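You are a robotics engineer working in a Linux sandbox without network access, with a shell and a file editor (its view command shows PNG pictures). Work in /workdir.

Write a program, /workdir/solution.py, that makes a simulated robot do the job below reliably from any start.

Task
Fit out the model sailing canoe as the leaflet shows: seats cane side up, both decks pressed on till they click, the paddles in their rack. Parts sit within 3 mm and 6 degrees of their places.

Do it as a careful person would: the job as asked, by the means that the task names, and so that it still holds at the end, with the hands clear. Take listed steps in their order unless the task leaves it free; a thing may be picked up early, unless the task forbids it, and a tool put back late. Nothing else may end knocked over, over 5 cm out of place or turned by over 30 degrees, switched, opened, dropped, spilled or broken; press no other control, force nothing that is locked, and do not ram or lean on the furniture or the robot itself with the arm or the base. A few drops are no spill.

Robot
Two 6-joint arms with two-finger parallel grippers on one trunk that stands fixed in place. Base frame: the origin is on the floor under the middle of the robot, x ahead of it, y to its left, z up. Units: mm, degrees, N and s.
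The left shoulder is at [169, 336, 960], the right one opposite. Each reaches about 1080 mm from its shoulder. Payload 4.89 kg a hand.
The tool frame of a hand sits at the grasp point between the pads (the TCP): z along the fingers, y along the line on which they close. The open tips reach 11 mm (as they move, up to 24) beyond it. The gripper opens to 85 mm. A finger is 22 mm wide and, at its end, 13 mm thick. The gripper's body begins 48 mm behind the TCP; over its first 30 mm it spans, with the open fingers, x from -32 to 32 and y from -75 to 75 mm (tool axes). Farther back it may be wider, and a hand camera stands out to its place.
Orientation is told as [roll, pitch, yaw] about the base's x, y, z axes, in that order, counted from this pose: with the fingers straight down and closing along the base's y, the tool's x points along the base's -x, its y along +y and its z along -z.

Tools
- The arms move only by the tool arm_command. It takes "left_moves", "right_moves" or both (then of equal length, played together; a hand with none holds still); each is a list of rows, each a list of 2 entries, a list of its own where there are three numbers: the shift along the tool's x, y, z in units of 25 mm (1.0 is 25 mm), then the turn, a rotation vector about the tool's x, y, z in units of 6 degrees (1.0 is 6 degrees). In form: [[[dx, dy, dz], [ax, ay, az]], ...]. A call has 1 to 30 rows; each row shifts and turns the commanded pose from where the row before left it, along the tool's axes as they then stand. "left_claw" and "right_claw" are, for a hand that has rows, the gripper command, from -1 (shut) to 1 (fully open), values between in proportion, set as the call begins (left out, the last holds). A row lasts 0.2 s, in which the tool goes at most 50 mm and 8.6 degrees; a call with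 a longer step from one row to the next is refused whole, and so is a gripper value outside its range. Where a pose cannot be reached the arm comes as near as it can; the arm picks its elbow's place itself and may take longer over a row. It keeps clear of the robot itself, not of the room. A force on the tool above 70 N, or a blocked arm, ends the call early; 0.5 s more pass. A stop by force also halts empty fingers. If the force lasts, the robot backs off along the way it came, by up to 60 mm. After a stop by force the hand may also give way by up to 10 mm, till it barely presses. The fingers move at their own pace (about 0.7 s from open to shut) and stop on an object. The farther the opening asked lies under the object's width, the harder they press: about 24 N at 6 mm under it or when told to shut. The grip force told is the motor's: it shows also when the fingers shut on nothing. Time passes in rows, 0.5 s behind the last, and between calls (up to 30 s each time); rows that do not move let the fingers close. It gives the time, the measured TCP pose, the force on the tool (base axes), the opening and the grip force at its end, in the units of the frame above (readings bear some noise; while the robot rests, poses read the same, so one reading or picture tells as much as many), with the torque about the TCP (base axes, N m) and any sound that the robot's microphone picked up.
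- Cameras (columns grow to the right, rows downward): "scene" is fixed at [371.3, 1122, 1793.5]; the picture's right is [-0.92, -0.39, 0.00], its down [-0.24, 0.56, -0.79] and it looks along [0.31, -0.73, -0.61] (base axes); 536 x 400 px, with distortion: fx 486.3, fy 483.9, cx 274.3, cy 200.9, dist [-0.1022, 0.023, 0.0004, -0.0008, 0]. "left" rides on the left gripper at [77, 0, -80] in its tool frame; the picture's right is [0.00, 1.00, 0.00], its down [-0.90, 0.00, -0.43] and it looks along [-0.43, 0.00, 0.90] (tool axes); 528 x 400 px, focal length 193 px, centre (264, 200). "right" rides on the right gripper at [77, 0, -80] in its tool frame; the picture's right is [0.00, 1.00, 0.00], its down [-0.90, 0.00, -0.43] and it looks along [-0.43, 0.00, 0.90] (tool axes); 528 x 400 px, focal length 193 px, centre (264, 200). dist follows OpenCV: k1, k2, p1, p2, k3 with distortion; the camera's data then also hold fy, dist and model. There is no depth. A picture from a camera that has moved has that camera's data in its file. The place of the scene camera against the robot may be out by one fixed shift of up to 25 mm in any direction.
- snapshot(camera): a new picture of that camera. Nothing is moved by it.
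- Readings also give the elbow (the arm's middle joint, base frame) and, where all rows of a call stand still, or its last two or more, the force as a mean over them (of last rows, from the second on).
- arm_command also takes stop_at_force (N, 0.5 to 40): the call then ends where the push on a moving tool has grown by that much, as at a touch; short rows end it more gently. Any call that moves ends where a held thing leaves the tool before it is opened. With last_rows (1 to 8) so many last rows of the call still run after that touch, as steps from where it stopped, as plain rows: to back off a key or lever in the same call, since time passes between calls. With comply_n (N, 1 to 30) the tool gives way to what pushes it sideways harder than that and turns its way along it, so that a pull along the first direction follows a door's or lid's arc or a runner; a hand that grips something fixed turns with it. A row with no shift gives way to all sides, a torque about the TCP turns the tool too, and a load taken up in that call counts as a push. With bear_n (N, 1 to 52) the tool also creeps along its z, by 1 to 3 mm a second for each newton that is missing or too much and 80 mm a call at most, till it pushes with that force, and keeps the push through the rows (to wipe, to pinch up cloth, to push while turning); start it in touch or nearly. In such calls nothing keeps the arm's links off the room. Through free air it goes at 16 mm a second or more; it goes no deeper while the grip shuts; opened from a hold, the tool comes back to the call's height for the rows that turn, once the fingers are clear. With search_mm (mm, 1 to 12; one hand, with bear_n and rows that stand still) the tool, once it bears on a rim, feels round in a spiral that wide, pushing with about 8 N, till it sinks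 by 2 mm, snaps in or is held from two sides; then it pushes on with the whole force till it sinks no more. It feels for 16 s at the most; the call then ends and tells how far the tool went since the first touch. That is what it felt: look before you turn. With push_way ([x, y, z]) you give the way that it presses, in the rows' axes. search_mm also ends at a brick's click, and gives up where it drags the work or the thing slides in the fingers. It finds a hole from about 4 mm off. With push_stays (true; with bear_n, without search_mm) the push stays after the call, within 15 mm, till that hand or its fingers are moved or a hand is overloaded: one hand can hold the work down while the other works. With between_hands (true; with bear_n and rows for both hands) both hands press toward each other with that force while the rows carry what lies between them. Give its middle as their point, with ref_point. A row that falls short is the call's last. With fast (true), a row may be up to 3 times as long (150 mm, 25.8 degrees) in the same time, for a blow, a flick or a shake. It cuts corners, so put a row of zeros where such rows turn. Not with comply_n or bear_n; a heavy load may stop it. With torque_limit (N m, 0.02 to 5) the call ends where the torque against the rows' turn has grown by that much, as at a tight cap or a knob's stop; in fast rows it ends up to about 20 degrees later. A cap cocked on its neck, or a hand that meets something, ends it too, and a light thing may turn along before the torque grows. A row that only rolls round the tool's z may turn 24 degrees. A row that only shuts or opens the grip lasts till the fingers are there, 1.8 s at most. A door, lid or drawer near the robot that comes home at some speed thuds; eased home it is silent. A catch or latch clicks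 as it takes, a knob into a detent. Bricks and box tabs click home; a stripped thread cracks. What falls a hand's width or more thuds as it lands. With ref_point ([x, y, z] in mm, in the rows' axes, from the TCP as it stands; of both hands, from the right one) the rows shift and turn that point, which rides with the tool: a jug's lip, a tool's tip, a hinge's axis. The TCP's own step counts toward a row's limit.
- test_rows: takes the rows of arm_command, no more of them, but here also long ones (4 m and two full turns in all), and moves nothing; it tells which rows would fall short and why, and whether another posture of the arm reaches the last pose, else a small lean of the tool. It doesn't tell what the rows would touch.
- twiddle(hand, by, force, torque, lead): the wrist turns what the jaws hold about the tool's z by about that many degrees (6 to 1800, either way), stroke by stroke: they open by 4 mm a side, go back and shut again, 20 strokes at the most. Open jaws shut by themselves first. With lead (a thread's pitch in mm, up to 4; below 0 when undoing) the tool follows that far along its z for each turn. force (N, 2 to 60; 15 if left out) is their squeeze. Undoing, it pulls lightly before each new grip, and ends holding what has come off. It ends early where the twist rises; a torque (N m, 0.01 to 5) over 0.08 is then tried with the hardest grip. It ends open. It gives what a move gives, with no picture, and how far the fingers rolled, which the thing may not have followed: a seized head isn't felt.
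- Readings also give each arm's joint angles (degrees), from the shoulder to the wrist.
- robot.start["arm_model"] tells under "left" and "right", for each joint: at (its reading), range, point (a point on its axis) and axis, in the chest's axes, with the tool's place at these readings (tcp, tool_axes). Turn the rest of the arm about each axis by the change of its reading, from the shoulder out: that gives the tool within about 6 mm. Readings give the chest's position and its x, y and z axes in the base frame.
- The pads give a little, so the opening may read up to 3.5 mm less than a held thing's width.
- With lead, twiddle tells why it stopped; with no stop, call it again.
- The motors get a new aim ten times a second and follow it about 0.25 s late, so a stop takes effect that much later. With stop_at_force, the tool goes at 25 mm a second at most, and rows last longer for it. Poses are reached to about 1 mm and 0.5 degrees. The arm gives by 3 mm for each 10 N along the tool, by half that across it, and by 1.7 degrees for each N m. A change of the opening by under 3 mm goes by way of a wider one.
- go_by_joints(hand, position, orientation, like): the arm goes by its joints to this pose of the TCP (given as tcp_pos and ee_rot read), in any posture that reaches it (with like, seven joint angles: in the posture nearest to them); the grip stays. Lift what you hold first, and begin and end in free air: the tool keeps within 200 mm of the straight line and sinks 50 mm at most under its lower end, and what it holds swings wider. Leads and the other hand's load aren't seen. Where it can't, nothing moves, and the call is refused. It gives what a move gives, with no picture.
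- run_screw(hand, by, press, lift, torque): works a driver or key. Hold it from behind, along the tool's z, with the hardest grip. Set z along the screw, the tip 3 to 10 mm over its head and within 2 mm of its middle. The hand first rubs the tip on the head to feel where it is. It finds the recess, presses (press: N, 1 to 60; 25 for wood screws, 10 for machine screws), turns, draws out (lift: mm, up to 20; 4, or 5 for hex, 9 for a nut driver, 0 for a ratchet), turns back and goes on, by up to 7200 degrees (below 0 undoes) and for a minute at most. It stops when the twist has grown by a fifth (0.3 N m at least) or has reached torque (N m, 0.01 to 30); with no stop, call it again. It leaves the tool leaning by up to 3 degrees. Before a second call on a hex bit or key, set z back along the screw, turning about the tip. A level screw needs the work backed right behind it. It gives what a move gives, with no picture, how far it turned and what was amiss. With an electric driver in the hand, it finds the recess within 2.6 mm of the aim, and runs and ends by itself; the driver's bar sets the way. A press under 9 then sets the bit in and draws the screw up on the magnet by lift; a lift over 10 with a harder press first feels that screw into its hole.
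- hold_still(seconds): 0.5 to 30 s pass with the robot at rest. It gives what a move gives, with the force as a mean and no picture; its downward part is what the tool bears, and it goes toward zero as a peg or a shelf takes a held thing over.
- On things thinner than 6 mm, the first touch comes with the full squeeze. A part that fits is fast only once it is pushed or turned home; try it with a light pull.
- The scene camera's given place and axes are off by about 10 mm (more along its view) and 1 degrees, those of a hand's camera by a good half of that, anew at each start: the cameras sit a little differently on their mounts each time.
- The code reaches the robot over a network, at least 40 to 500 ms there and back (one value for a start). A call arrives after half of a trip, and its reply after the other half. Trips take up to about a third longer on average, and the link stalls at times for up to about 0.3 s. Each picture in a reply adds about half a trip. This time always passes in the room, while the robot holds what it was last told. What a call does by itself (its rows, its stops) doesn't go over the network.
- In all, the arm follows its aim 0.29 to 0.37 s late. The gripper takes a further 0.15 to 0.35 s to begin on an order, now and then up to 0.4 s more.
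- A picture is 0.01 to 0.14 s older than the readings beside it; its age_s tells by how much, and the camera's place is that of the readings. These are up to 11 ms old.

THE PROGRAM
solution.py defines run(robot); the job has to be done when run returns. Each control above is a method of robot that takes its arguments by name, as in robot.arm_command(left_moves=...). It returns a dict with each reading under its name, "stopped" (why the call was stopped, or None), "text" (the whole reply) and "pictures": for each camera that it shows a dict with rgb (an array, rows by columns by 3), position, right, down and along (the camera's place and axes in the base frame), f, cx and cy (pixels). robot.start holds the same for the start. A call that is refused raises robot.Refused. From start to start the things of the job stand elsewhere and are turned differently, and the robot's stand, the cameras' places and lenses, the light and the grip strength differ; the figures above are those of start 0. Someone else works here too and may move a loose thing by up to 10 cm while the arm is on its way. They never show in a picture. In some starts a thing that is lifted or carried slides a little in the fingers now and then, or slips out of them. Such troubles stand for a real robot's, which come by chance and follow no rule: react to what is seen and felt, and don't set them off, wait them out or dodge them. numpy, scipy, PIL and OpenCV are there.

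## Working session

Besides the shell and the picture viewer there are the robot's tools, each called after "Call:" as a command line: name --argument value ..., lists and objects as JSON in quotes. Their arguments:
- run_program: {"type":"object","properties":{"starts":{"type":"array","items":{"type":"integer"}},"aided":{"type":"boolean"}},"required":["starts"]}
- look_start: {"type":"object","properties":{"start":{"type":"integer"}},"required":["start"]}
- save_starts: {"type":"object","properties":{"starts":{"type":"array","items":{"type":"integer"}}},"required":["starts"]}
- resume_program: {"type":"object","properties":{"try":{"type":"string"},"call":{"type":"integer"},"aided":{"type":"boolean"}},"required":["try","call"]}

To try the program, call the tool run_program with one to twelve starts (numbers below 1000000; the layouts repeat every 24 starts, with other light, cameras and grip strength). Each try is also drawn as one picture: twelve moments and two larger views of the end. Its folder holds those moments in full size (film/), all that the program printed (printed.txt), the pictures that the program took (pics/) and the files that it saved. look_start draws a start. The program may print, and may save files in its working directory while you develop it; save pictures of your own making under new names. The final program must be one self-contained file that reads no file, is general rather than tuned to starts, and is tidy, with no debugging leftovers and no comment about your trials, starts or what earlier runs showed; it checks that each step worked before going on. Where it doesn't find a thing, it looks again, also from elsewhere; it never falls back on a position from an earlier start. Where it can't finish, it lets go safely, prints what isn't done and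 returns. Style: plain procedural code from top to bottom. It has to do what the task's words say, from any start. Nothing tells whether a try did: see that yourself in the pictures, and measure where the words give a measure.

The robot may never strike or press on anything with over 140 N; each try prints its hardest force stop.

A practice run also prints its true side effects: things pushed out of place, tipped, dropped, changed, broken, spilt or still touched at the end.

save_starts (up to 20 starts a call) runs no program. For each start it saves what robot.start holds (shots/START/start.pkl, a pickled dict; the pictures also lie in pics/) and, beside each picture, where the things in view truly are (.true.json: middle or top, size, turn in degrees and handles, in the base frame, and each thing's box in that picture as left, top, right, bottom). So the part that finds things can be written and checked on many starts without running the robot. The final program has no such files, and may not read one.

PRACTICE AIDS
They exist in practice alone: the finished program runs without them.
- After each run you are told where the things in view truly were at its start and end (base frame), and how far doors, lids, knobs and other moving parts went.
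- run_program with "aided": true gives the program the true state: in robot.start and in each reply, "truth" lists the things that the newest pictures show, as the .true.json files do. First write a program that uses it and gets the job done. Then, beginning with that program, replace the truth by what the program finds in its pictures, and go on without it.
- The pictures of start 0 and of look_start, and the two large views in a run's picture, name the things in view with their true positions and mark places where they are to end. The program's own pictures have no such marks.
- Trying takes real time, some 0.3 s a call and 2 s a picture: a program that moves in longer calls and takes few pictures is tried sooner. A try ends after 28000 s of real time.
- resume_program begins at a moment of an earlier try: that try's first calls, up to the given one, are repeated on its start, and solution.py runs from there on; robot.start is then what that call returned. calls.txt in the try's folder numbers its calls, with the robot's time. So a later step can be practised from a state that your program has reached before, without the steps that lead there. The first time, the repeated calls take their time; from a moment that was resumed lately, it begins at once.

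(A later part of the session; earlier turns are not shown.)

```bash
cd /workdir && cat src/c_vision.py src/d_arms.py
```

```text
# ---------------------------------------------------------------- pictures

# Paint, then mean and spread of lightness, red over green and green over blue: logarithms, against the table.
PALETTE = [
    ("table", (-0.1, 0.0, 0.0), (0.25, 0.018, 0.028)),
    ("tan", (0.12, 0.17, 0.42), (0.14, 0.035, 0.1)),
    ("tan", (-0.15, 0.14, 0.28), (0.26, 0.04, 0.08)),
    ("tan", (0.2, 0.08, 0.42), (0.14, 0.04, 0.1)),
    ("tan", (0.0, 0.18, 0.6), (0.15, 0.04, 0.12)),
    ("brown", (-1.35, 0.3, 0.12), (0.3, 0.14, 0.14)),
    ("brown", (-0.85, 0.41, 0.24), (0.22, 0.06, 0.06)),
    ("brown", (-0.6, 0.27, 0.09), (0.22, 0.06, 0.045)),
    ("brown", (-0.15, 0.13, 0.02), (0.22, 0.04, 0.025)),
    ("brass", (-0.3, 0.24, 0.85), (0.35, 0.08, 0.2)),
    ("brass", (-1.5, 0.53, 1.0), (0.3, 0.08, 0.3)),
    ("blue", (-0.38, -0.21, -0.25), (0.28, 0.045, 0.045)),
    ("ash", (-0.45, 0.3, 0.42), (0.28, 0.055, 0.13)),
    ("cedar", (-0.15, 0.37, 0.47), (0.17, 0.06, 0.13)),
    ("cedar", (-0.63, 0.52, 0.65), (0.27, 0.08, 0.15)),
    ("white", (0.3, 0.05, 0.05), (0.1, 0.02, 0.035)),
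    ("white", (0.1, 0.07, 0.11), (0.18, 0.02, 0.035)),
    ("red", (-0.75, 0.9, 0.1), (0.22, 0.2, 0.1)),
    ("dark", (-1.9, 0.15, 0.05), (0.4, 0.2, 0.2)),
]


def colour_features(rgb):
    logs = np.log(cv2.GaussianBlur(rgb, (0, 0), 0.6) + 6)
    features = np.dstack([logs.mean(2), logs[..., 0] - logs[..., 1], logs[..., 1] - logs[..., 2]])
    top = features[:235].reshape(-1, 3)
    grey = top[(np.abs(top - (4.9, -0.05, 0.05)) < (0.5, 0.12, 0.12)).all(1)]
    return features - (np.median(grey, 0) if len(grey) > 2000 else (4.95, -0.05, 0.05)).astype(np.float32)


def paint_maps(rgb):
    """For each paint, how likely each pixel is to show it."""
    features = colour_features(rgb)
    maps = np.zeros((len(PAINTS), *rgb.shape[:2]), np.float32)
    for paint, mean, spread in PALETTE:
        maps[PAINTS.index(paint)] += np.exp(-(((features - np.float32(mean)) / np.float32(spread)) ** 2).sum(2) / 2)
    return maps / (maps + maps[1] * (np.arange(len(PAINTS)) != 1)[:, None, None].astype(np.float32) + 0.03)


def camera_of(world, view):
    return view["told"] @ world["mount"][view["hand"]]


def project(world, view, points):
    """Pixels of the points, and the points in the camera's frame."""
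    local = moved(inverse(camera_of(world, view)), points)
    depth = np.maximum(local[..., 2:], 1.0)
    return local[..., :2] / depth * view["f"] + view["centre"], local


def sample(image, pixels):
    flat = np.float32(pixels).reshape(-1, 2)
    padded = np.resize(flat, (len(flat) // 1000 + 1, 1000, 2)) if len(flat) else np.zeros((1, 1, 2), np.float32)
    values = cv2.remap(image, padded, None, cv2.INTER_LINEAR).reshape(-1, *image.shape[2:])
    return values[:len(flat)].reshape(*pixels.shape[:-1], *image.shape[2:])


def clear_of_hand(view, mount):
    """A mask of the pixels that the hand's own fingers leave free."""
    mask = np.ones(view["rgb"].shape[:2], np.float32)
    to_camera = inverse(view["told"] @ mount) @ view["tool"]
    for middle, half in zip(*gripper_boxes(view["gap"])):
        if middle[2] > -90:
            local = moved(to_camera, middle + (half + 0.7) * box((-1, 1), (-1, 1), (-1, 1)))
            pixels = local[:, :2] / np.maximum(local[:, 2:], 5) * view["f"] + view["centre"]
            cv2.fillConvexPoly(mask, cv2.convexHull(pixels.round().astype(np.int32)), 0)
    mask[:3], mask[-3:], mask[:, :3], mask[:, -3:] = 0, 0, 0, 0
    return mask


def in_sight(world, view, points, ignore=()):
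    """Which points the view shows, with none of the known things in front of them."""
    pixels, local = project(world, view, points)
    seen = (local[:, 2] > 20) & (sample(view["free"], pixels) > 0.99)
    eye = camera_of(world, view)[:3, 3]
    for name, pose in world["poses"].items():
        if name not in ignore and seen.any():
            seen[seen] = ~hidden_by(world["shapes"][name], pose, eye, points[seen])
    return seen


def visible_edges(world, view, name, pose):
    """The edge samples of a thing that a view shows, and which of them are on its outline."""
    shape, eye = world["shapes"][name], camera_of(world, view)[:3, 3]
    edges = shape["edges"]
    rays = unit(moved(inverse(pose), eye) - edges[:, :3])
    left, right = (rays * edges[:, 6:9]).sum(1), (rays * edges[:, 9:12]).sum(1)
    outline = (left > 0) != (right > 0)
    facing = np.minimum(left, right)
    keep = outline | (edges[:, 13] == 0) & (facing > 0.25) | (edges[:, 13] == 2) & (facing > 0.3)
    points = moved(pose, edges[keep, :3])
    keep[keep] = in_sight(world, view, points, [name]) & ~hidden_by(shape, pose, eye, points)
    edges = edges.copy()
    edges[(right > 0) & (left <= 0), 3:6] *= -1
    outward = unit(np.cross(edges[:, 3:6], rays))
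    corner = (edges[:, 6:9] + edges[:, 9:12]) / (1.001 + (edges[:, 6:9] * edges[:, 9:12]).sum(1, keepdims=True))
    edges[:, :3] += shape["bevel"] * (np.where(outline[:, None], outward, unit(corner)) - corner)
    return edges[keep], (outline | (edges[:, 13] == 2))[keep]


def match_edges(world, view, pose, edges, outline, reach):
    """Looks across each edge sample for the edge in the picture: offset in pixels, weight, pixels per mm."""
    points = moved(pose, edges[:, :3])
    pixels, local = project(world, view, points)
    along = unit(project(world, view, moved(pose, edges[:, :3] + 0.1 * edges[:, 3:6]))[0] - pixels)
    across = np.c_[-along[:, 1], along[:, 0]]
    steps = np.arange(-reach - 2, reach + 2.1, 0.5)
    spots = pixels[:, None] + steps[:, None] * across[:, None]
    colours = sum(sample(view["rgb"], spots + side * along[:, None]) for side in (-0.8, 0, 0.8)) / 3
    slope = np.linalg.norm(colours[:, 5:-3] - colours[:, 3:-5], axis=2)
    before = np.linalg.norm(colours[:, 4:-4] - colours[:, 2:-6], axis=2)
    after = np.linalg.norm(colours[:, 6:-2] - colours[:, 4:-4], axis=2)
    paint = np.zeros(spots.shape[:2])
    for index in np.unique(edges[:, 12]).astype(int):
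        paint[edges[:, 12] == index] = sample(view["paints"][index], spots[edges[:, 12] == index])
    inside, outside = paint[:, :-8], paint[:, 8:]
    belief = np.where(outline[:, None], (0.25 + 0.75 * inside) * (1 - 0.6 * outside), 0.1 + 0.3 * np.maximum(inside, outside))
    worth = (slope >= before) * (slope > after) * belief * slope / (slope + 12)
    best = (worth * np.exp(-(steps[4:-4] / reach) ** 2)).argmax(1)
    rows = np.arange(len(best))
    low, middle, high = before[rows, best], slope[rows, best], after[rows, best]
    offset = steps[4:-4][best] + 0.25 * (high - low) / np.maximum(2 * middle - low - high, 1e-6)
    lever = np.c_[across, -(across * local[:, :2]).sum(1) / local[:, 2]] * view["f"] / local[:, 2:]
    weight = worth[rows, best]
    return np.where(weight > 0, offset, 0), weight, lever @ camera_of(world, view)[:3, :3].T, points


def fit_edges(world, name, pose, views, spread, frame=None, reaches=(6, 4, 3, 2, 2), calibrate=False):
    """Moves a model till its edges meet those in the views; spread says how far it may be off along and about the frame's axes.

    With calibrate, the cameras' mounts are fitted too. Returns the pose and the share of edges that were met.
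    """
    guess, hands = pose, list(world["mount"]) if calibrate else []
    frame = shift(*pose[:3, 3]) if frame is None else frame
    in_frame = np.kron(np.eye(2), frame[:3, :3].T)
    in_frame[:3, 3:] = frame[:3, :3].T @ np.radians(np.cross(np.eye(3), frame[:3, 3] - pose[:3, 3])).T
    stiffness = in_frame.T @ np.diag(1 / np.square(spread)) @ in_frame
    mount_stiffness = 1 / np.square([10, 10, 10, 1, 1, 1])
    for reach in reaches:
        rows, offsets, weights, outlines = [], [], [], []
        for view in views:
            edges, outline = visible_edges(world, view, name, pose)
            offset, weight, lever, points = match_edges(world, view, pose, edges, outline, reach)
            row = np.zeros((len(points), 6 + 6 * len(hands)))
            row[:, :6] = np.c_[lever, np.radians(np.cross(points - pose[:3, 3], lever))]
            if calibrate:
                camera, column = camera_of(world, view), 6 + 6 * hands.index(view["hand"])
                row[:, column:column + 6] = -np.c_[lever @ camera[:3, :3],
                                                   np.radians(np.cross(points - camera[:3, 3], lever)) @ camera[:3, :3]]
            rows.append(row), offsets.append(offset), weights.append(weight), outlines.append(outline)
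        rows, offsets, weights = np.vstack(rows), np.concatenate(offsets), np.concatenate(weights)
        prior = np.zeros((rows.shape[1],) * 2)
        prior[:6, :6] = stiffness
        prior[6:, 6:] = np.diag(np.tile(mount_stiffness, len(hands)))
        drift = np.concatenate([difference(pose, guess), *(difference(world["mount"][hand], np.eye(4)) for hand in hands)])
        step = np.zeros(len(drift))
        for scale in (reach / 2, reach / 3, reach / 4, reach / 5):
            weighted = rows.T * weights / (1 + ((offsets - rows @ step) / scale) ** 2)
            step = np.linalg.solve(weighted @ rows + prior, weighted @ offsets - prior @ drift)
        pose = nudged(pose, step[:6])
        for index, hand in enumerate(hands, 1):
            world["mount"][hand] = world["mount"][hand] @ nudged(np.eye(4), step[6 * index:6 * index + 6])
    met = (np.exp(-((offsets - rows @ step) / 0.8) ** 2) * np.minimum(weights / 0.15, 1))[np.concatenate(outlines)]
    return pose, met.sum() / (len(met) + 5)


def colour_evidence(world, name, view, behind):
    """Paint maps running from -1 to 1, and 0 where the hand or one of the known things may be in the way."""
    mask = view["free"].copy()
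    for other, pose in world["poses"].items():
        if other != name and other not in behind:
            shape = world["shapes"][other]
            pixels, local = project(world, view, moved(pose, shape["corners"]))
            for solid in shape["solids"]:
                if local[solid, 2].min() > 5:
                    outline = cv2.convexHull(pixels[solid].round().astype(np.int32))
                    cv2.fillConvexPoly(mask, outline, 0)
                    cv2.polylines(mask, [outline], True, 0, 2)
    return mask * (2 * view["paints"] - 1), mask


def colour_scores(world, name, poses, views, evidence):
    """How well each pose covers the thing's paint and leaves none of it just outside: 1 at best."""
    faces, edges = world["shapes"][name]["few faces"], world["shapes"][name]["few edges"]
    points = np.vstack([faces[:, :3], halo_of(edges)])
    points, paints = np.float32(np.c_[points, np.ones(len(points))].T), np.r_[faces[:, 7], edges[:, 12]].astype(int)
    middles = poses[:, :3] @ np.r_[world["shapes"][name]["middle"], 1]
    total, seen = np.zeros(len(poses)), np.zeros(len(poses))
    for view, (maps, mask) in zip(views, evidence):
        pixels, local = project(world, view, middles)
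        margin = world["shapes"][name]["radius"] * view["f"] / np.maximum(local[:, 2:], 1)
        shown = (np.abs(pixels - view["centre"]) < view["centre"] + margin).all(1) & (local[:, 2] > 20)
        relative = inverse(camera_of(world, view)) @ poses[shown]
        eyes = -np.einsum("nji,nj->ni", relative[:, :3, :3], relative[:, :3, 3])
        area = np.maximum(eyes @ faces[:, 3:6].T - (faces[:, :3] * faces[:, 3:6]).sum(1), 0)
        left, right = (eyes @ normal.T > (edges[:, :3] * normal).sum(1) for normal in (edges[:, 6:9], edges[:, 9:12]))
        halo = left != right
        weights = np.c_[area * (0.65 / (area.sum(1, keepdims=True) + 1e-6)), halo * (-0.35 / (halo.sum(1, keepdims=True) + 1e-6))]
        x, y, z = (np.float32(relative[:, axis]) @ points for axis in range(3))
        scale = np.float32(view["f"]) / np.maximum(z, 1)
        columns = np.clip(x * scale + np.float32(view["centre"][0] + 0.5), 0, mask.shape[1] - 1).astype(np.int32)
        rows = np.clip(y * scale + np.float32(view["centre"][1] + 0.5), 0, mask.shape[0] - 1).astype(np.int32)
        spots = rows * mask.shape[1] + columns
        total[shown] += (weights * maps.take(spots + paints * mask.size)).sum(1)
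        seen[shown] += (np.abs(weights) * mask.take(spots)).sum(1)
    return total / (0.8 * seen + 0.2 * min(len(views), 3))


def scattered(world, poses, spread, frame=None):
    """Each pose with a random step along and about the frame's axes; without one, about the pose's own origin."""
    steps = np.tile(np.eye(4), (len(poses), 1, 1))
    frames = steps.copy()
    frames[:, :3, 3] = poses[:, :3, 3]
    frames = frames if frame is None else frame
    steps[:, :3, 3] = world["random"].normal(size=(len(poses), 3)) * spread[:3]
    steps[:, :3, :3] = Rotation.from_rotvec(world["random"].normal(size=(len(poses), 3)) * spread[3:], degrees=True).as_matrix()
    return frames @ steps @ inverse(frames) @ poses


def best_distinct(poses, scores, count, distance, angle):
    chosen, scores = [], scores.copy()
    while len(chosen) < count and np.isfinite(scores).any():
        best = poses[scores.argmax()]
        chosen.append(best)
        aligned = (poses[:, :3, :3] * best[:3, :3]).sum((1, 2)) > 1 + 2 * np.cos(np.radians(angle))
        scores[aligned & (np.linalg.norm(poses[:, :3, 3] - best[:3, 3], axis=1) < distance)] = -np.inf
    return np.array(chosen)


def seeds_on_paint(world, name, stances, views, evidence, count=4000):
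    """Random poses, each in one of the stances over the table, that put some face of the thing on a patch of its paint."""
    random, shape = world["random"], world["shapes"][name]
    paint = np.bincount(shape["few faces"][:, 7].astype(int)).argmax()
    faces = shape["few faces"][shape["few faces"][:, 7] == paint, :3]
    rays, eyes, chances = [], [], []
    for view, (maps, _) in zip(views, evidence):
        camera = camera_of(world, view)
        mask = cv2.morphologyEx(np.uint8(maps[paint] > 0.3), cv2.MORPH_OPEN, np.ones((2, 2)))
        _, patches, statistics, _ = cv2.connectedComponentsWithStats(mask)
        pixels = np.argwhere(mask)[:, ::-1]
        rays.append(np.c_[(pixels - view["centre"]) / view["f"], np.ones(len(pixels))] @ camera[:3, :3].T)
        eyes.append(np.tile(camera[:3, 3], (len(pixels), 1)))
        chances.append(1 / np.maximum(statistics[patches[mask > 0], cv2.CC_STAT_AREA], 0.15 * shape["radius"] ** 2))
    rays, eyes, chances = np.vstack(rays), np.vstack(eyes), np.concatenate(chances)
    rays /= np.minimum(rays[:, 2:], -0.05)
    on_table = (eyes + rays * (world["table"] - eyes[:, 2:]))[:, :2]
    chances *= ((on_table > WORK_AREA[0]) & (on_table < WORK_AREA[1] + (2 * shape["radius"], 0))).all(1)
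    if not chances.any():
        return np.zeros((0, 4, 4))
    chosen = random.choice(len(rays), count, p=chances / chances.sum())
    poses = np.tile(shift(z=world["table"]), (count, 1, 1))
    poses[:, :3, :3] = Rotation.from_euler("z", random.uniform(0, 2 * np.pi, (count, 1))).as_matrix()
    poses = poses @ random.choice(stances, count)
    spots = np.einsum("nij,nj->ni", poses[:, :3, :3], random.choice(faces, count)) + poses[:, :3, 3]
    poses[:, :2, 3] += (eyes[chosen] + rays[chosen] * (spots[:, 2:] - eyes[chosen, 2:]) - spots)[:, :2]
    return poses[((poses[:, :2, 3] > WORK_AREA[0]) & (poses[:, :2, 3] < WORK_AREA[1])).all(1)]


def refined(world, name, pose, views, evidence, spread, frame=None):
    """A find: the pose fitted by its edges, the share of edges met, and its colour score."""
    reaches = (10, 7, 4, 3, 2) if world["shapes"][name]["radius"] > 140 else (4, 3, 2, 2)
    pose, met = fit_edges(world, name, pose, views, spread, frame, reaches)
    return pose, met, colour_scores(world, name, pose[None], views, evidence)[0]


def merit(found):
    return found[1] + found[2]


def search(world, name, seeds, views, evidence, spread, frame=None, keep=(16, 4)):
    """Improves the most promising seeds by colour, then by edges, and returns the best find."""
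    if not len(seeds):
        return np.eye(4), 0.0, 0.0
    poses, scores = seeds, colour_scores(world, name, seeds, views, evidence)
    for count, scales in zip(keep, ((1, 1, 1, 0.7, 0.7, 0.5), (0.7, 0.5, 0.5, 0.35, 0.35, 0.25, 0.25, 0.15))):
        poses = best_distinct(poses, scores, count, world["shapes"][name]["radius"] / 4, 20)
        for scale in scales:
            tries = scattered(world, np.repeat(poses, 30, 0), scale * np.array(spread), frame)
            tries[::30] = poses
            scores = colour_scores(world, name, tries, views, evidence).reshape(-1, 30)
            poses, scores = tries[np.arange(len(poses)) * 30 + scores.argmax(1)], scores.max(1)
    return max((refined(world, name, pose, views, evidence, spread, frame) for pose in poses[scores >= scores.max() - 0.2]), key=merit)


# ---------------------------------------------------------------- arms

SIDES = {"left": 1, "right": -1}
FINGERS_DOWN = np.diag([-1.0, 1.0, -1.0, 1.0])
STILL = [[0, 0, 0], [0, 0, 0]]
LONGEST_STRETCH = 811.0
LINK_RADIUS = 62.0
SAFE_ROOM = 20.0


def tool_of(world, hand):
    pose = shift(*world["reading"][hand + "_tcp_pos"])
    pose[:3, :3] = Rotation.from_euler("xyz", world["reading"][hand + "_ee_rot"], degrees=True).as_matrix()
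    return pose @ FINGERS_DOWN


def gap_of(world, hand):
    return world["reading"][hand + "_finger_gap"]


def command(world, hand, rows, gap=None, **options):
    """One call of the arm. Returns why it was stopped, or None."""
    if gap is not None:
        options[hand + "_claw"] = float(np.clip(gap / 42.5 - 1, -1, 1))
    world["reading"] = world["robot"].arm_command(**{hand + "_moves": rows}, **options)
    return world["reading"]["stopped"]


def follow(world, hand, poses, gap=None, **options):
    """Takes the tool through the poses, a row for each. Returns whether it got to the last."""
    for first in range(0, len(poses), 29):
        chain = [tool_of(world, hand), *poses[first:first + 29]]
        steps = [inverse(before) @ after for before, after in zip(chain, chain[1:])]
        rows = [[(step[:3, 3] / 25).tolist(), (rotation_vector(step) / 6).tolist()] for step in steps]
        stopped = command(world, hand, rows + [STILL], gap, **options)
        distance, angle = apart(tool_of(world, hand), chain[-1])
        if stopped or distance > 12 or angle > 2:
            return False
    return True


def glide(world, hand, pose, pace=5.0, gap=None, **options):
    """Moves the tool straight to a pose nearby, by pace mm a row."""
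    start = tool_of(world, hand)
    step = difference(pose, start)
    count = int(max(np.linalg.norm(step[:3]), 2 * np.linalg.norm(step[3:])) / pace) + 1
    return follow(world, hand, [nudged(start, step * (row + 1) / count) for row in range(count)], gap, **options)


def settle(world, hand, pose, tolerance=0.35):
    """Corrects the tool till its readings meet the pose."""
    for _ in range(4):
        distance, angle = apart(tool_of(world, hand), pose)
        if distance < tolerance and angle < 0.7 * tolerance or not glide(world, hand, pose):
            break
    return apart(tool_of(world, hand), pose)[0] < 2.0


def bear_down(world, hand, force, rows, **options):
    """Lets the tool sink till it bears with that force. Returns whether a click was heard."""
    command(world, hand, [STILL] * rows, bear_n=force, push_way=(-tool_of(world, hand)[2, :3]).tolist(), **options)
    return any(sound in line for line in world["reading"]["text"].splitlines() if "heard" in line for sound in ("snap", "click"))


def posture(world, hand, poses):
    """For tool poses: the arm's stretch, its swivel at the shoulder, the wrist's roll, and points along its links."""
    base = world["chest"] + (60, 420 * SIDES[hand], 0)
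    along = poses[:, :3, 2]
    wrist = poses[:, :3, 3] - 242 * along - base
    swivel = np.arctan2(wrist[:, 1], wrist[:, 0]) + SIDES[hand] * np.arcsin(134 / np.maximum(np.hypot(wrist[:, 0], wrist[:, 1]), 140))
    across = np.c_[-np.sin(swivel), np.cos(swivel), 0 * swivel]
    ahead = unit(np.cross(along, across))
    knuckle = wrist - 100 * ahead
    forearm = knuckle + 134 * SIDES[hand] * across
    stretch = np.linalg.norm(forearm, axis=1, keepdims=True)
    elbow = 0.52 * forearm + np.cross(unit(forearm), across) * np.sqrt(np.maximum(425 ** 2 - (0.52 * stretch) ** 2, 0))
    roll = np.arctan2(-(poses[:, :3, 1] * ahead).sum(1), (poses[:, :3, 1] * np.cross(ahead, along)).sum(1))
    links = [a + (b - a) * share for a, b, count in ((wrist + 45 * along, knuckle, 1), (wrist, knuckle, 2), (knuckle, forearm, 3), (forearm, elbow, 8))
             for share in np.arange(count) / count]
    return stretch[:, 0], np.degrees(swivel), np.degrees(roll), base + np.stack(links, 1)


def strain(world, hand, poses):
    """How near the poses are to the limits of the arm: 0 where they are easy, infinite out of reach."""
    stretch, _, roll, _ = posture(world, hand, poses)
    lean = np.degrees(np.arccos(np.clip(-poses[:, 2, 2], -1, 1)))
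    cost = (np.maximum(stretch - 760, 0) / 40) ** 2 + (np.maximum(np.abs(roll) - 110, 0) / 60) ** 2 + (lean / 60) ** 2
    return np.where((stretch < LONGEST_STRETCH) & (stretch > 230) & (np.abs(roll) < 170) & (lean < 68), cost, np.inf)


def obstacles_of(points):
    """The points, highest first, and a tree to search those that stand tall."""
    points = np.float32(points[np.argsort(-points[:, 2])])
    return np.ascontiguousarray(points.T), cKDTree(points[points[:, 2] > TABLE_HEIGHT + 30])


def obstacles(world, ignore=(), cloud="coarse cloud"):
    clouds = [moved(pose, world["shapes"][name][cloud]) for name, pose in world["poses"].items() if name not in ignore]
    return obstacles_of(np.vstack([np.zeros((0, 3)), *clouds]))


@functools.lru_cache(maxsize=None)
def hand_boxes(gap):
    """The boxes of a hand, with a margin round all but the fingers."""
    middles, halves = gripper_boxes(gap)
    return np.float32(middles), np.float32(halves + 2.0 * (middles[:, 2:] < -20) + 3.0 * (middles[:, 2:] < -70))


def lowest(poses, gap, load=None):
    """The height of the lowest corner of the hand or its load, at each tool pose."""
    middles, halves = hand_boxes(gap)
    heights = (poses[:, 2, :3] @ middles.T - np.abs(poses[:, 2, :3]) @ halves.T).min(1)
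    if load:
        heights = np.minimum(heights, (poses[:, 2, :3] @ moved(load[1], load[0]["corners"]).T).min(1))
    return poses[:, 2, 3] + heights


def arm_room(world, hand, poses, scene):
    """How far the links of the arm keep from the obstacles and the table, at each tool pose."""
    links = posture(world, hand, poses)[3]
    return np.minimum(scene[1].query(links, distance_upper_bound=LINK_RADIUS + 50)[0], links[..., 2] - world["table"]).min(1) - LINK_RADIUS


def within(points, low, high):
    """Which of the points, given as rows of x, y and z, lie in a box."""
    return ((points > np.float32(low)[:, None]) & (points < np.float32(high)[:, None])).all(0)


def hand_room(pose, gap, scene, load=None, room=35.0):
    """How far a hand and its load, a shape and its pose in the tool, keep from the obstacles; no more than room."""
    points = scene[0][:, scene[0][2] > lowest(pose[None], gap, load)[0] - room]
    points = np.float32(pose[:3, :3].T) @ (points - np.float32(pose[:3, 3:]))
    if load:
        corners = moved(load[1], load[0]["corners"])
        near = points[:, within(points, corners.min(0) - room, corners.max(0) + room)].T
        room = min(room, -depth_in(load[0], moved(inverse(load[1]), near)).max(initial=-room))
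    middles, halves = hand_boxes(gap)
    for group in (middles[:, 2] > -20, (middles[:, 2] <= -20) & (middles[:, 2] > -70), middles[:, 2] <= -70):
        near = points[:, within(points, (middles - halves)[group].min(0) - room, (middles + halves)[group].max(0) + room)]
        beyond = np.maximum(np.abs(near - middles[group, :, None]) - halves[group, :, None], 0)
        room = min(room, np.sqrt((beyond ** 2).sum(1).min(initial=room ** 2)))
    return room


def open_room(world, hand, poses, gap, scene, load=None):
    """The room that the arm's links have, and that the hand has above whatever may lie about on the table."""
    return np.minimum(arm_room(world, hand, poses, scene), np.maximum(lowest(poses, gap, load) - world["table"] - 25, 2))


def poses_of(states):
    """Tool poses for rows of x, y, z, lean about x and y, and yaw."""
    states = np.array(states, float).reshape(-1, 6)
    poses = np.tile(np.eye(4), (len(states), 1, 1))
    poses[:, :3, 3] = states[:, :3]
    poses[:, :3, :3] = (Rotation.from_rotvec(states[:, 3:] * (1, 1, 0), degrees=True)
                        * Rotation.from_rotvec(states[:, 3:] * (0, 0, 1), degrees=True)).as_matrix()
    return poses @ FINGERS_DOWN


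def state_of(world, hand, pose):
    """The row for a tool pose; its yaw counts as the wrist turns, so that paths between rows pass no stop."""
    lean = unit(np.array([pose[1, 2], -pose[0, 2], 0])) * np.degrees(np.arccos(np.clip(-pose[2, 2], -1, 1)))
    yaw = heading(spin(-lean) @ pose @ FINGERS_DOWN)
    _, swivel, roll, _ = posture(world, hand, pose[None])
    return np.r_[pose[:3, 3], lean[:2], yaw + 360 * np.round((swivel[0] + roll[0] - yaw) / 360)]


def detours(world, start, end):
    """Corner points of paths from start to end, the plain ones first."""
    yield [start, end]
    random = world["random"]
    for attempt in range(400):
        wildness = attempt / 100
        top = max(start[2], end[2]) + random.uniform(-10, 40 + 12 * min(attempt, 15))
        corners = [start, end]
        for place, (one, other) in enumerate(((start, end), (end, start)), 1):
            corner = one + (other - one) * random.uniform(0, min(0.2 + wildness, 0.6)) * (attempt > 8)
            corner[:2] += wildness * np.array([-abs(random.normal(0, 120)), random.normal(0, 60)])
            corner[2] = one[2] + (top - one[2]) * (1 if attempt % 3 == 0 else random.uniform(0.4, 1))
            corner[4] -= min(wildness, 1) * random.uniform(0, 25)
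            corners.insert(place, corner)
        yield corners


def route(world, hand, target, gap):
    """Poses, a row apart, that lead to the target within reach and clear of everything; None if none is found."""
    ends = np.array([tool_of(world, hand), target])
    load = load_of(world, hand)
    scene = obstacles(world, [world["held"]["name"]] if load else [])
    at_start, at_end = np.minimum(open_room(world, hand, ends, gap, scene, load), [hand_room(pose, gap, scene, load) for pose in ends])
    for attempt, corners in enumerate(detours(world, *(state_of(world, hand, pose) for pose in ends))):
        counts = [int(max(np.linalg.norm((b - a)[:3]) / 5, np.linalg.norm((b - a)[3:]) / 1.3)) + 1 for a, b in zip(corners, corners[1:])]
        poses = poses_of(np.vstack([np.linspace(a, b, count + 1)[1:] for a, b, count in zip(corners, corners[1:], counts)]))
        steps = np.arange(len(poses))
        needed = np.clip(np.minimum(at_start + 0.6 * steps, at_end + 0.6 * steps[::-1]) - 2.5, 0.5, max(SAFE_ROOM - attempt / 15, 6))
        rooms = open_room(world, hand, poses, gap, scene, load)
        if (rooms < needed).any() or not np.isfinite(strain(world, hand, poses[2:])).all():
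            continue
        for index in world["random"].permutation(steps[::2]):
            rooms[index] = hand_room(poses[index], gap, scene, load, min(rooms[index], 35))
            if rooms[index] < needed[index]:
                break
        else:
            return paced(poses, rooms, np.cumsum(counts) - 1)
    return None


def paced(poses, rooms, corners):
    """Thins out a path so that the arm goes the faster the more room it has, and slows down for the corners."""
    rows, index = [], -1
    for corner in corners:
        while index < corner:
            stride = int(np.clip(rooms[max(index, 0):index + 8].min() / 4, 1, 7))
            while apart(poses[min(index + stride, corner)], poses[max(index, 0)])[1] > (6.6 if index >= 0 else 4):
                stride -= 1
            index = min(index + min(stride, max(3, (corner - index + 1) // 2)), corner)
            rows.append(poses[index])
    return rows


def load_of(world, hand):
    held = world["held"]
    return (world["shapes"][held["name"]], held["pose"]) if held and held["hand"] == hand else None


def parking(hand):
    return shift(400, 600 * SIDES[hand], 1080) @ FINGERS_DOWN


def travel(world, hand, target, gap=None):
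    """Takes a hand to the target through free air, with the other one out of the way. Returns whether it arrived."""
    other = "right" if hand == "left" else "left"
    for mover, goal, opening in ((other, parking(other), None), (hand, target, gap)):
        if mover == hand or apart(tool_of(world, mover), goal)[0] > 60:
            path = route(world, mover, goal, opening or gap_of(world, mover))
            if path is None or not follow(world, mover, path, opening):
                return False
    return True
```

```bash
cd /workdir && cat src/e_finding.py src/f_planning.py
```

```text
# ---------------------------------------------------------------- finding things

CAMERA = shift(77, 0, -80) @ turn("y", -25.5) @ turn("z", 90)
LEVEL = np.array([6, 6, 0.5, 0.3, 0.3, 6])
ANY_WAY = np.array([4, 4, 4, 9, 9, 7])
UPRIGHT = np.array([1.5, 1.5, 1, 3, 3, 4])
HULL_SPREAD = np.array([10, 10, 3, 0.03, 0.03, 3])


def look(world, hand):
    """A new picture from a hand's camera, with all that is needed to measure in it."""
    picture = world["robot"].snapshot(camera=hand)["pictures"][hand]
    told = shift(*picture["position"])
    told[:3, :3] = Rotation.from_matrix(np.c_[picture["right"], picture["down"], picture["along"]]).as_matrix()
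    view = {"hand": hand, "rgb": np.float32(picture["rgb"]), "told": told, "tool": tool_of(world, hand),
            "gap": gap_of(world, hand), "f": picture["f"], "centre": np.array([picture["cx"], picture["cy"]]) - 0.5}
    view["paints"], view["free"] = paint_maps(view["rgb"]), clear_of_hand(view, world["mount"][hand])
    if world["held"]:
        world["poses"][world["held"]["name"]] = tool_of(world, world["held"]["hand"]) @ world["held"]["pose"]
    return view


def overview(world, yaw=0):
    """Pictures of the whole table from above."""
    return [look(world, hand) for hand, side in SIDES.items() for x, y in ((730, 420), (880, 420), (880, 140), (730, 140))
            if travel(world, hand, poses_of([x, y * side, 1030, 0, -12, yaw * side])[0])]


def cheapest(options, further_cost):
    """Of options (cost, choice), the choice whose cost is least with its further cost added, and that cost."""
    best, least = None, np.inf
    for cost, choice in sorted(options, key=lambda option: option[0]):
        if cost >= least:
            break
        cost += further_cost(choice)
        if cost < least:
            best, least = choice, cost
    return best, least


def viewpoint(world, name, views):
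    """A hand and a pose for it from which a thing is well seen, from another side than in the views."""
    shape, scene = world["shapes"][name], obstacles(world)
    middle, points = moved(world["poses"][name], shape["middle"]), moved(world["poses"][name], shape["few faces"][::5, :3])
    earlier = [unit(middle - camera_of(world, view)[:3, 3]) for view in views]
    options = []
    for hand, side in SIDES.items():
        away = unit(middle[:2] - (60, 420 * side))
        yaw, lean, farther = np.array(list(itertools.product(range(0, 360, 30), (0, 16, 32), (1, 1.3, 1.7)))).T
        poses = poses_of(np.c_[np.zeros((len(yaw), 3)), lean * away[1], -lean * away[0], yaw])
        rays = poses[:, :3, :3] @ unit(np.array([-0.35, 0, 1]))
        poses[:, :3, 3] = middle - rays * farther[:, None] * (125 + 0.8 * shape["radius"]) - poses[:, :3, :3] @ CAMERA[:3, 3]
        tool = tool_of(world, hand)
        costs = (strain(world, hand, poses) / 2 + 2 * (farther - 1) + 8 * (rays[:, 2] + 0.85) ** 2
                 + np.linalg.norm(poses[:, :3, 3] - tool[:3, 3], axis=1) / 1000 + (1 - poses[:, :3, 0] @ tool[:3, 0]) / 8
                 + sum(12 * np.maximum(rays @ ray - 0.75, 0) for ray in earlier))
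        roomy = open_room(world, hand, poses, gap_of(world, hand), scene) > SAFE_ROOM
        options += [(cost, (hand, pose)) for cost, pose in zip(costs[roomy], poses[roomy])]

    def hindrance(choice):
        hand, pose = choice
        if hand_room(pose, gap_of(world, hand), scene, room=SAFE_ROOM) < SAFE_ROOM - 1:
            return np.inf
        eye = (pose @ CAMERA)[:3, 3]
        return 4 * np.any([hidden_by(world["shapes"][other], place, eye, points)
                           for other, place in world["poses"].items() if other != name], axis=0).mean()

    return cheapest(options, hindrance)[0]


def close_views(world, name, count=2):
    views = []
    for _ in range(count):
        choice = viewpoint(world, name, views)
        if choice and travel(world, *choice):
            views.append(look(world, choice[0]))
    return views


def spread_of(name):
    return ANY_WAY if name in PLANKS else UPRIGHT if name in IN_BLOCK else 2 * LEVEL if name == "leaflet" else LEVEL


def convincing(found):
    return merit(found) > 0.95 and min(found[1:]) > 0.2


def evidence_for(world, name, views):
    """Colour evidence in which the things that this one may lie on or stand in count as its background."""
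    behind = ["rest", "block"]
    if world["held"] and world["held"]["name"] == name:
        behind = list(world["poses"])
    elif name != "hull" and over_hull(world, name):
        behind = ["hull", *world["fitted"]]
    return [colour_evidence(world, name, view, behind) for view in views]


def over_hull(world, name):
    poses = world["poses"]
    return name in poses and (np.abs(moved(inverse(poses["hull"]), poses[name][:3, 3])[:2] - (20, 0)) < (75, 200)).all()


def levelled(pose):
    return shift(*pose[:3, 3]) @ turn("z", heading(pose))


def find_near(world, name, pose, views):
    """Searches the views for a thing close to a pose. It is taken to have stayed there, and a plank to lie level,
    unless another pose fits the pictures clearly better."""
    evidence, spread, radius = evidence_for(world, name, views), spread_of(name), world["shapes"][name]["radius"]
    seeds = np.array([*scattered(world, np.tile(pose, (60, 1, 1)), spread), *(pose @ turn("z", angle) for angle in range(0, 360, 12)),
                      *(pose @ shift(x) for x in np.linspace(-0.4, 0.4, 17) * radius)])
    found = refined(world, name, pose, views, evidence, spread / 2)
    other = search(world, name, seeds, views, evidence, spread, keep=(5, 3))
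    if merit(other) > merit(found) + (0.15 if name in IN_BLOCK else 0.04):
        found = other
    if name in PLANKS:
        seeds = np.array([shift(z=z) @ levelled(found[0]) for z in (-3, 0, 3)])
        level = search(world, name, seeds, views, evidence, [2, 2, 3, 0.2, 0.2, 3], keep=(1, 1))
        if merit(level) > merit(found) - 0.06:
            found = level
    return found


def find(world, name, views):
    """Searches the views for a thing anywhere on the table."""
    evidence = evidence_for(world, name, views)
    stances = np.array([shift(z=z) for z in ((4, 4, 4, 12, 20) if name in PLANKS else (0,))])
    seeds = seeds_on_paint(world, name, stances, views, evidence)
    if name == "leaflet":
        seeds = seeds[seeds[:, 0, 0] > 0.6]
    return find_near(world, name, search(world, name, seeds, views, evidence, spread_of(name))[0], views)


def find_tall_parts(world, views):
    """The tall parts stand in the block; they also tell which way round it is."""
    names = [name for name in IN_BLOCK if name not in world["poses"]]
    evidence = evidence_for(world, "block", views)
    blocks = [world["poses"]["block"] @ turn("z", angle) for angle in (0, 180)]
    scores = np.array([colour_scores(world, name, blocks @ IN_BLOCK[name], views, evidence) for name in names]).reshape(-1, 2)
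    way = scores.sum(0).argmax()
    world["poses"]["block"] = blocks[way]
    world["poses"].update({name: blocks[way] @ IN_BLOCK[name] for name, score in zip(names, scores[:, way]) if score > 0})


def socket_darkness(world, name, views):
    """How much darker the middle of a deck's knob is than its rim, as a logarithm."""
    ring = moved(world["poses"][name], prism(np.vstack([circle(0, 0, 1.0, 8), circle(0, 0, 5.0, 8)]), [24]))
    ratios = []
    for view in views:
        if in_sight(world, view, ring, [name]).all():
            light = sample(view["rgb"], project(world, view, ring)[0]).sum(1)
            ratios.append(np.log(np.median(light[8:]) / (light[:8].mean() + 1)))
    return float(np.mean(ratios)) if ratios else 0.0


def tell_decks_apart(world, views):
    """The stern deck is the one with a socket in its knob."""
    poses = world["poses"]
    if all(name in poses and name not in world["fitted"] for name in DECKS):
        if socket_darkness(world, "bow deck", views) > socket_darkness(world, "stern deck", views):
            poses["bow deck"], poses["stern deck"] = poses["stern deck"], poses["bow deck"]


def find_things(world, views):
    """Keeps the loose things that the views show where they were, and searches for all others."""
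    poses = world["poses"]
    for name in [name for name in poses if name not in ("hull", *world["fitted"], world["held"] and world["held"]["name"])]:
        found = find_near(world, name, poses[name], views)
        if convincing(found):
            poses[name] = found[0]
        else:
            del poses[name]
    for name in ["leaflet", "rest", "block", *PLANKS[:3], *DECKS, *PLANKS[3:]]:
        if name not in poses:
            found = find(world, name, views)
            if convincing(found) or name not in PLACES and found[2] > 0.25:
                poses[name] = found[0]
        if name == "block" and name in poses:
            find_tall_parts(world, views)
    if "rest" in poses:
        poses["rest"] = find_near(world, "rest", poses["rest"], views)[0]
    tell_decks_apart(world, views)


def find_hull(world, views):
    """Finds the hull, and by close looks at it from all sides how the cameras really sit on the hands."""
    poses, before = world["poses"], world["poses"].get("hull")
    if before is not None and fit_edges(world, "hull", before, views, HULL_SPREAD / 30, reaches=(2, 2))[1] > 0.5:
        return True
    fitted = {name: inverse(before) @ poses.pop(name) for name in world["fitted"]}
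    hull, met, colour = find(world, "hull", views)
    if met > 0.25 and colour > 0.2:
        hull, met = fit_edges(world, "hull", hull, views, HULL_SPREAD, reaches=(12, 9, 6, 4, 3), calibrate=before is None)
        poses["hull"] = hull
    if "hull" in poses and before is None:
        close = [look(world, hand) for hand, side in reversed(SIDES.items())
                 for y, z, lean, yaw in ((120, 150, 0, 80), (100, 165, -25, 0), (130, 165, -20, -85), (110, 150, 0, -175))
                 if travel(world, hand, poses_of([hull[0, 3] - 15, hull[1, 3] + y * side, world["table"] + z, 0, lean, yaw * side])[0])]
        poses["hull"], met = fit_edges(world, "hull", hull, views + close, HULL_SPREAD, reaches=(9, 6, 4, 3, 2, 2), calibrate=True)
        world["table"] = poses["hull"][2, 3]
        if met < 0.5:
            del poses["hull"]
    poses.update({name: poses["hull"] @ pose for name, pose in fitted.items()})
    return "hull" in poses


def survey(world):
    """Looks over the table, if need be from other sides too, till the hull and every part are found."""
    for yaw in (0, 40, -40):
        views = overview(world, yaw)
        if find_hull(world, views):
            find_things(world, views)
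            if all(name in world["poses"] for name in PLACES):
                break


def locate(world, name):
    """Looks closely at a part; if it isn't where it was, searches the table for it. Returns the pictures that show it."""
    for attempt in range(3):
        if attempt or name not in world["poses"]:
            survey(world)
        if name not in world["poses"]:
            break
        views = close_views(world, name, 2 + attempt)
        found = find_near(world, name, world["poses"][name], views)
        if convincing(found):
            world["poses"][name] = found[0]
            return views
    return []


# ---------------------------------------------------------------- choosing grips

HOVER = 32.0
PITCHES = (0, -12, 12, -24, 24, -36, 36, -48, 48)


def handles(world, name):
    """Where a part can be taken: frames that close along y with the hand toward z, each with the part's width,
    the places along x and heights that the finger tips may have, and what it costs to use it."""
    size = np.ptp(world["shapes"][name]["corners"], axis=0)
    if name in PLANKS:
        places, heights = np.linspace(-1, 1, 9) * min(size[0] / 2 - 9, 52), (-1.5, 1.3, 2.6, 4.0)
        found = [(shift(z=-size[2] / 2) @ turn("z", angle), size[1], places, heights, 0) for angle in (0, 180)]
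        return found + [(shift(z=-size[2] / 2) @ turn("z", angle), size[0], (-5, 0, 5), heights, 2)
                        for angle in (90, 270) if size[0] < 80]
    if name in DECKS:
        return [(shift(z=10) @ turn("z", angle), 15.7, (0,), (0,), 0.3 * (angle % 90 > 0)) for angle in range(0, 360, 15)]
    if name in PADDLES:
        return [(shift(z=117) @ turn("z", angle), 18 if angle % 180 else 8, (0,), (0, 4), 0) for angle in range(0, 360, 90)]
    height, width = (171, 8) if name == "mast" else (62.5, 6)
    return [(shift(z=height) @ turn("z", angle), width, (0,), (0,), 0.5 * abs(np.cos(np.radians(angle)))) for angle in range(0, 360, 15)]


def grips_of(world, name, rolls=(0,)):
    """All grips on a part: the tool's poses in the part's frame, and rows of width, opening and cost."""
    poses, rows = [], []
    for frame, width, places, heights, cost in handles(world, name):
        for pitch, roll, play in itertools.product(PITCHES, rolls, (12, 6)):
            opening, tip = min(width + play, 85), finger_tip(width)
            tool = turn("x", roll) @ turn("y", pitch) @ FINGERS_DOWN
            anchor = moved(tool, (11 * np.clip(-pitch / 45, -1, 1), 0, tip))
            bottom = moved(tool, box((-11, 11), (-opening / 2 - 7, opening / 2 + 7), (tip, tip)))[:, 2].min()
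            higher_tip = (opening / 2 + 7 + width / 2) * np.sin(np.radians(abs(roll)))
            for place, height in itertools.product(places, [height for height in heights if height + higher_tip < 6.5]):
                poses.append(frame @ shift(place - anchor[0], -anchor[1], height - bottom) @ tool)
                rows.append((width, opening, cost + (pitch / 36) ** 2 + abs(roll) / 4 + abs(place) / 25
                             + max(height, 0) ** 2 / 8 + (play < 12) - 0.2 * (height < 0)))
    return np.array(poses), np.array(rows)


def crowding(pose, width, opening, scene):
    """What it costs that the hand comes near the obstacles, at a grip and on the way down to it."""
    room = 8.0
    for where, gap in ((pose, opening), (pose, width), (rising(pose, HOVER / 2), opening), (rising(pose, HOVER), opening)):
        room = hand_room(where, gap, scene, room=room)
        if room < 0.9:
            return np.inf
    return 4 / room - 0.5


def rising(poses, rise):
    """Tool poses moved upward, but so that the pads stay in their planes."""
    closing = poses[..., :3, 1]
    way = (0, 0, 1) - closing * closing[..., 2:]
    result = poses.copy()
    result[..., :3, 3] += rise * way / way[..., 2:]
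    return result


def choose_grip(world, name, start, goals, depth, rolls=(0,)):
    """The best way to take a part from start to one of the goals, where it sinks in by depth; None if there is none."""
    grips, rows = grips_of(world, name, rolls)
    coarse, points = obstacles(world, [name]), obstacles(world, [name], "cloud")[0].T
    itself = obstacles_of(moved(start, world["shapes"][name]["cloud"]))
    picks, options = start @ grips, []

    @functools.lru_cache(maxsize=None)
    def scene_at(x, y):
        return obstacles_of(points[np.hypot(points[:, 0] - x, points[:, 1] - y) < 100 + 1.5 * (points[:, 2] - world["table"])])

    @functools.lru_cache(maxsize=None)
    def cost_at_start(index):
        width, opening, _ = rows[index]
        if hand_room(picks[index], opening, itself, room=1.0) < 0.9:
            return np.inf
        return crowding(picks[index], width, opening, scene_at(*start[:2, 3]))

    def further_cost(choice):
        hand, index, goal = choice
        width, opening, _ = rows[index]
        if cost_at_start(index) == np.inf:
            return np.inf
        poses = np.array([picks[index], goal @ grips[index]])
        if arm_room(world, hand, np.vstack([poses, rising(poses, HOVER)]), coarse).min() < 8:
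            return np.inf
        return cost_at_start(index) + crowding(poses[1], width, min(width + 8, opening), scene_at(*goal[:2, 3]))

    def over_table(poses):
        heights = np.zeros(len(poses))
        for width, opening in np.unique(rows[:, :2], axis=0):
            same = (rows[:, :2] == (width, opening)).all(1)
            heights[same] = np.minimum(lowest(poses[same], width), lowest(poses[same], opening))
        return heights - world["table"]

    for hand in SIDES:
        taking = rows[:, 2] + (strain(world, hand, picks) + strain(world, hand, rising(picks, HOVER))) / 2
        taking[over_table(picks) < 0.7] = np.inf
        for goal in goals if np.isfinite(taking).any() else []:
            places = goal @ grips
            costs = (taking + (strain(world, hand, places) + strain(world, hand, shift(z=depth + 25) @ places)) / 2
                     + np.maximum(1 - over_table(places), 0) / 3)
            options += [(costs[index], (hand, index, goal)) for index in np.flatnonzero(np.isfinite(costs))]
    choice, cost = cheapest(options, further_cost)
    return choice and {"hand": choice[0], "grip": grips[choice[1]], "width": rows[choice[1], 0],
                       "opening": rows[choice[1], 1], "goal": choice[2], "cost": cost}


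def goals_of(world, name):
    support, place, _ = PLACES[name]
    return [world["poses"][support] @ place @ turn("z", angle) for angle in ((0, 180) if name in PLANKS + PADDLES else (0,))]


def plan_fitting(world, name, start):
    return choose_grip(world, name, start, goals_of(world, name), PLACES[name][2])


def free_spots(world, name):
    """Poses in which a flat part would lie on the table beside the hull with room all round, the handiest first."""
    shape, hull = world["shapes"][name], world["poses"]["hull"]
    x, y, yaw = np.array(list(itertools.product(range(0, 281, 20), range(-340, 341, 20), range(0, 360, 30)))).T
    spots = poses_of(np.c_[x, y, 0 * x, 0 * x, 0 * x, yaw]) @ FINGERS_DOWN
    spots[:, :3, 3] += (*hull[:2, 3], world["table"] - shape["corners"][:, 2].min())
    outlines = thinned(shape["cloud"][:, :2], 14) @ spots[:, :2, :2].transpose(0, 2, 1) + spots[:, None, :2, 3]
    rooms = cKDTree(obstacles(world, [name])[0][:2].T).query(outlines, distance_upper_bound=50)[0].min(1).clip(1, 50)
    costs = np.where(rooms > 25, np.abs(x - 150) / 100 + np.abs(y) / 150 + 60 / rooms, np.inf)
    return list(best_distinct(spots, -costs, 36, 70, 20))


def plan_shifting(world, name):
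    """A way to lay a flat part on a free spot from which it can be fitted; None if there is none."""
    spots = free_spots(world, name) if name not in IN_BLOCK else []
    for rolls in ((0,), (-4, 4, -8, 8)):
        left = spots
        while left:
            plan = choose_grip(world, name, world["poses"][name], left[:12], 0, rolls)
            if plan and plan_fitting(world, name, plan["goal"]):
                return plan
            left = [spot for spot in left if spot is not plan["goal"]] if plan else left[12:]
    return None


def lying_on(world, name):
    """The loose part that lies on this one, or None."""
    corners = world["shapes"][name]["corners"]
    low, high = corners.min(0), corners.max(0)
    for other in PLANKS + DECKS:
        if other in world["poses"] and other not in (name, *world["fitted"]):
            points = moved(inverse(world["poses"][name]) @ world["poses"][other], world["shapes"][other]["cloud"])
            if ((points > (low[0] + 2, low[1] + 2, high[2])) & (points < high + (-2, -2, 8))).all(1).any():
                return other
    return None
```

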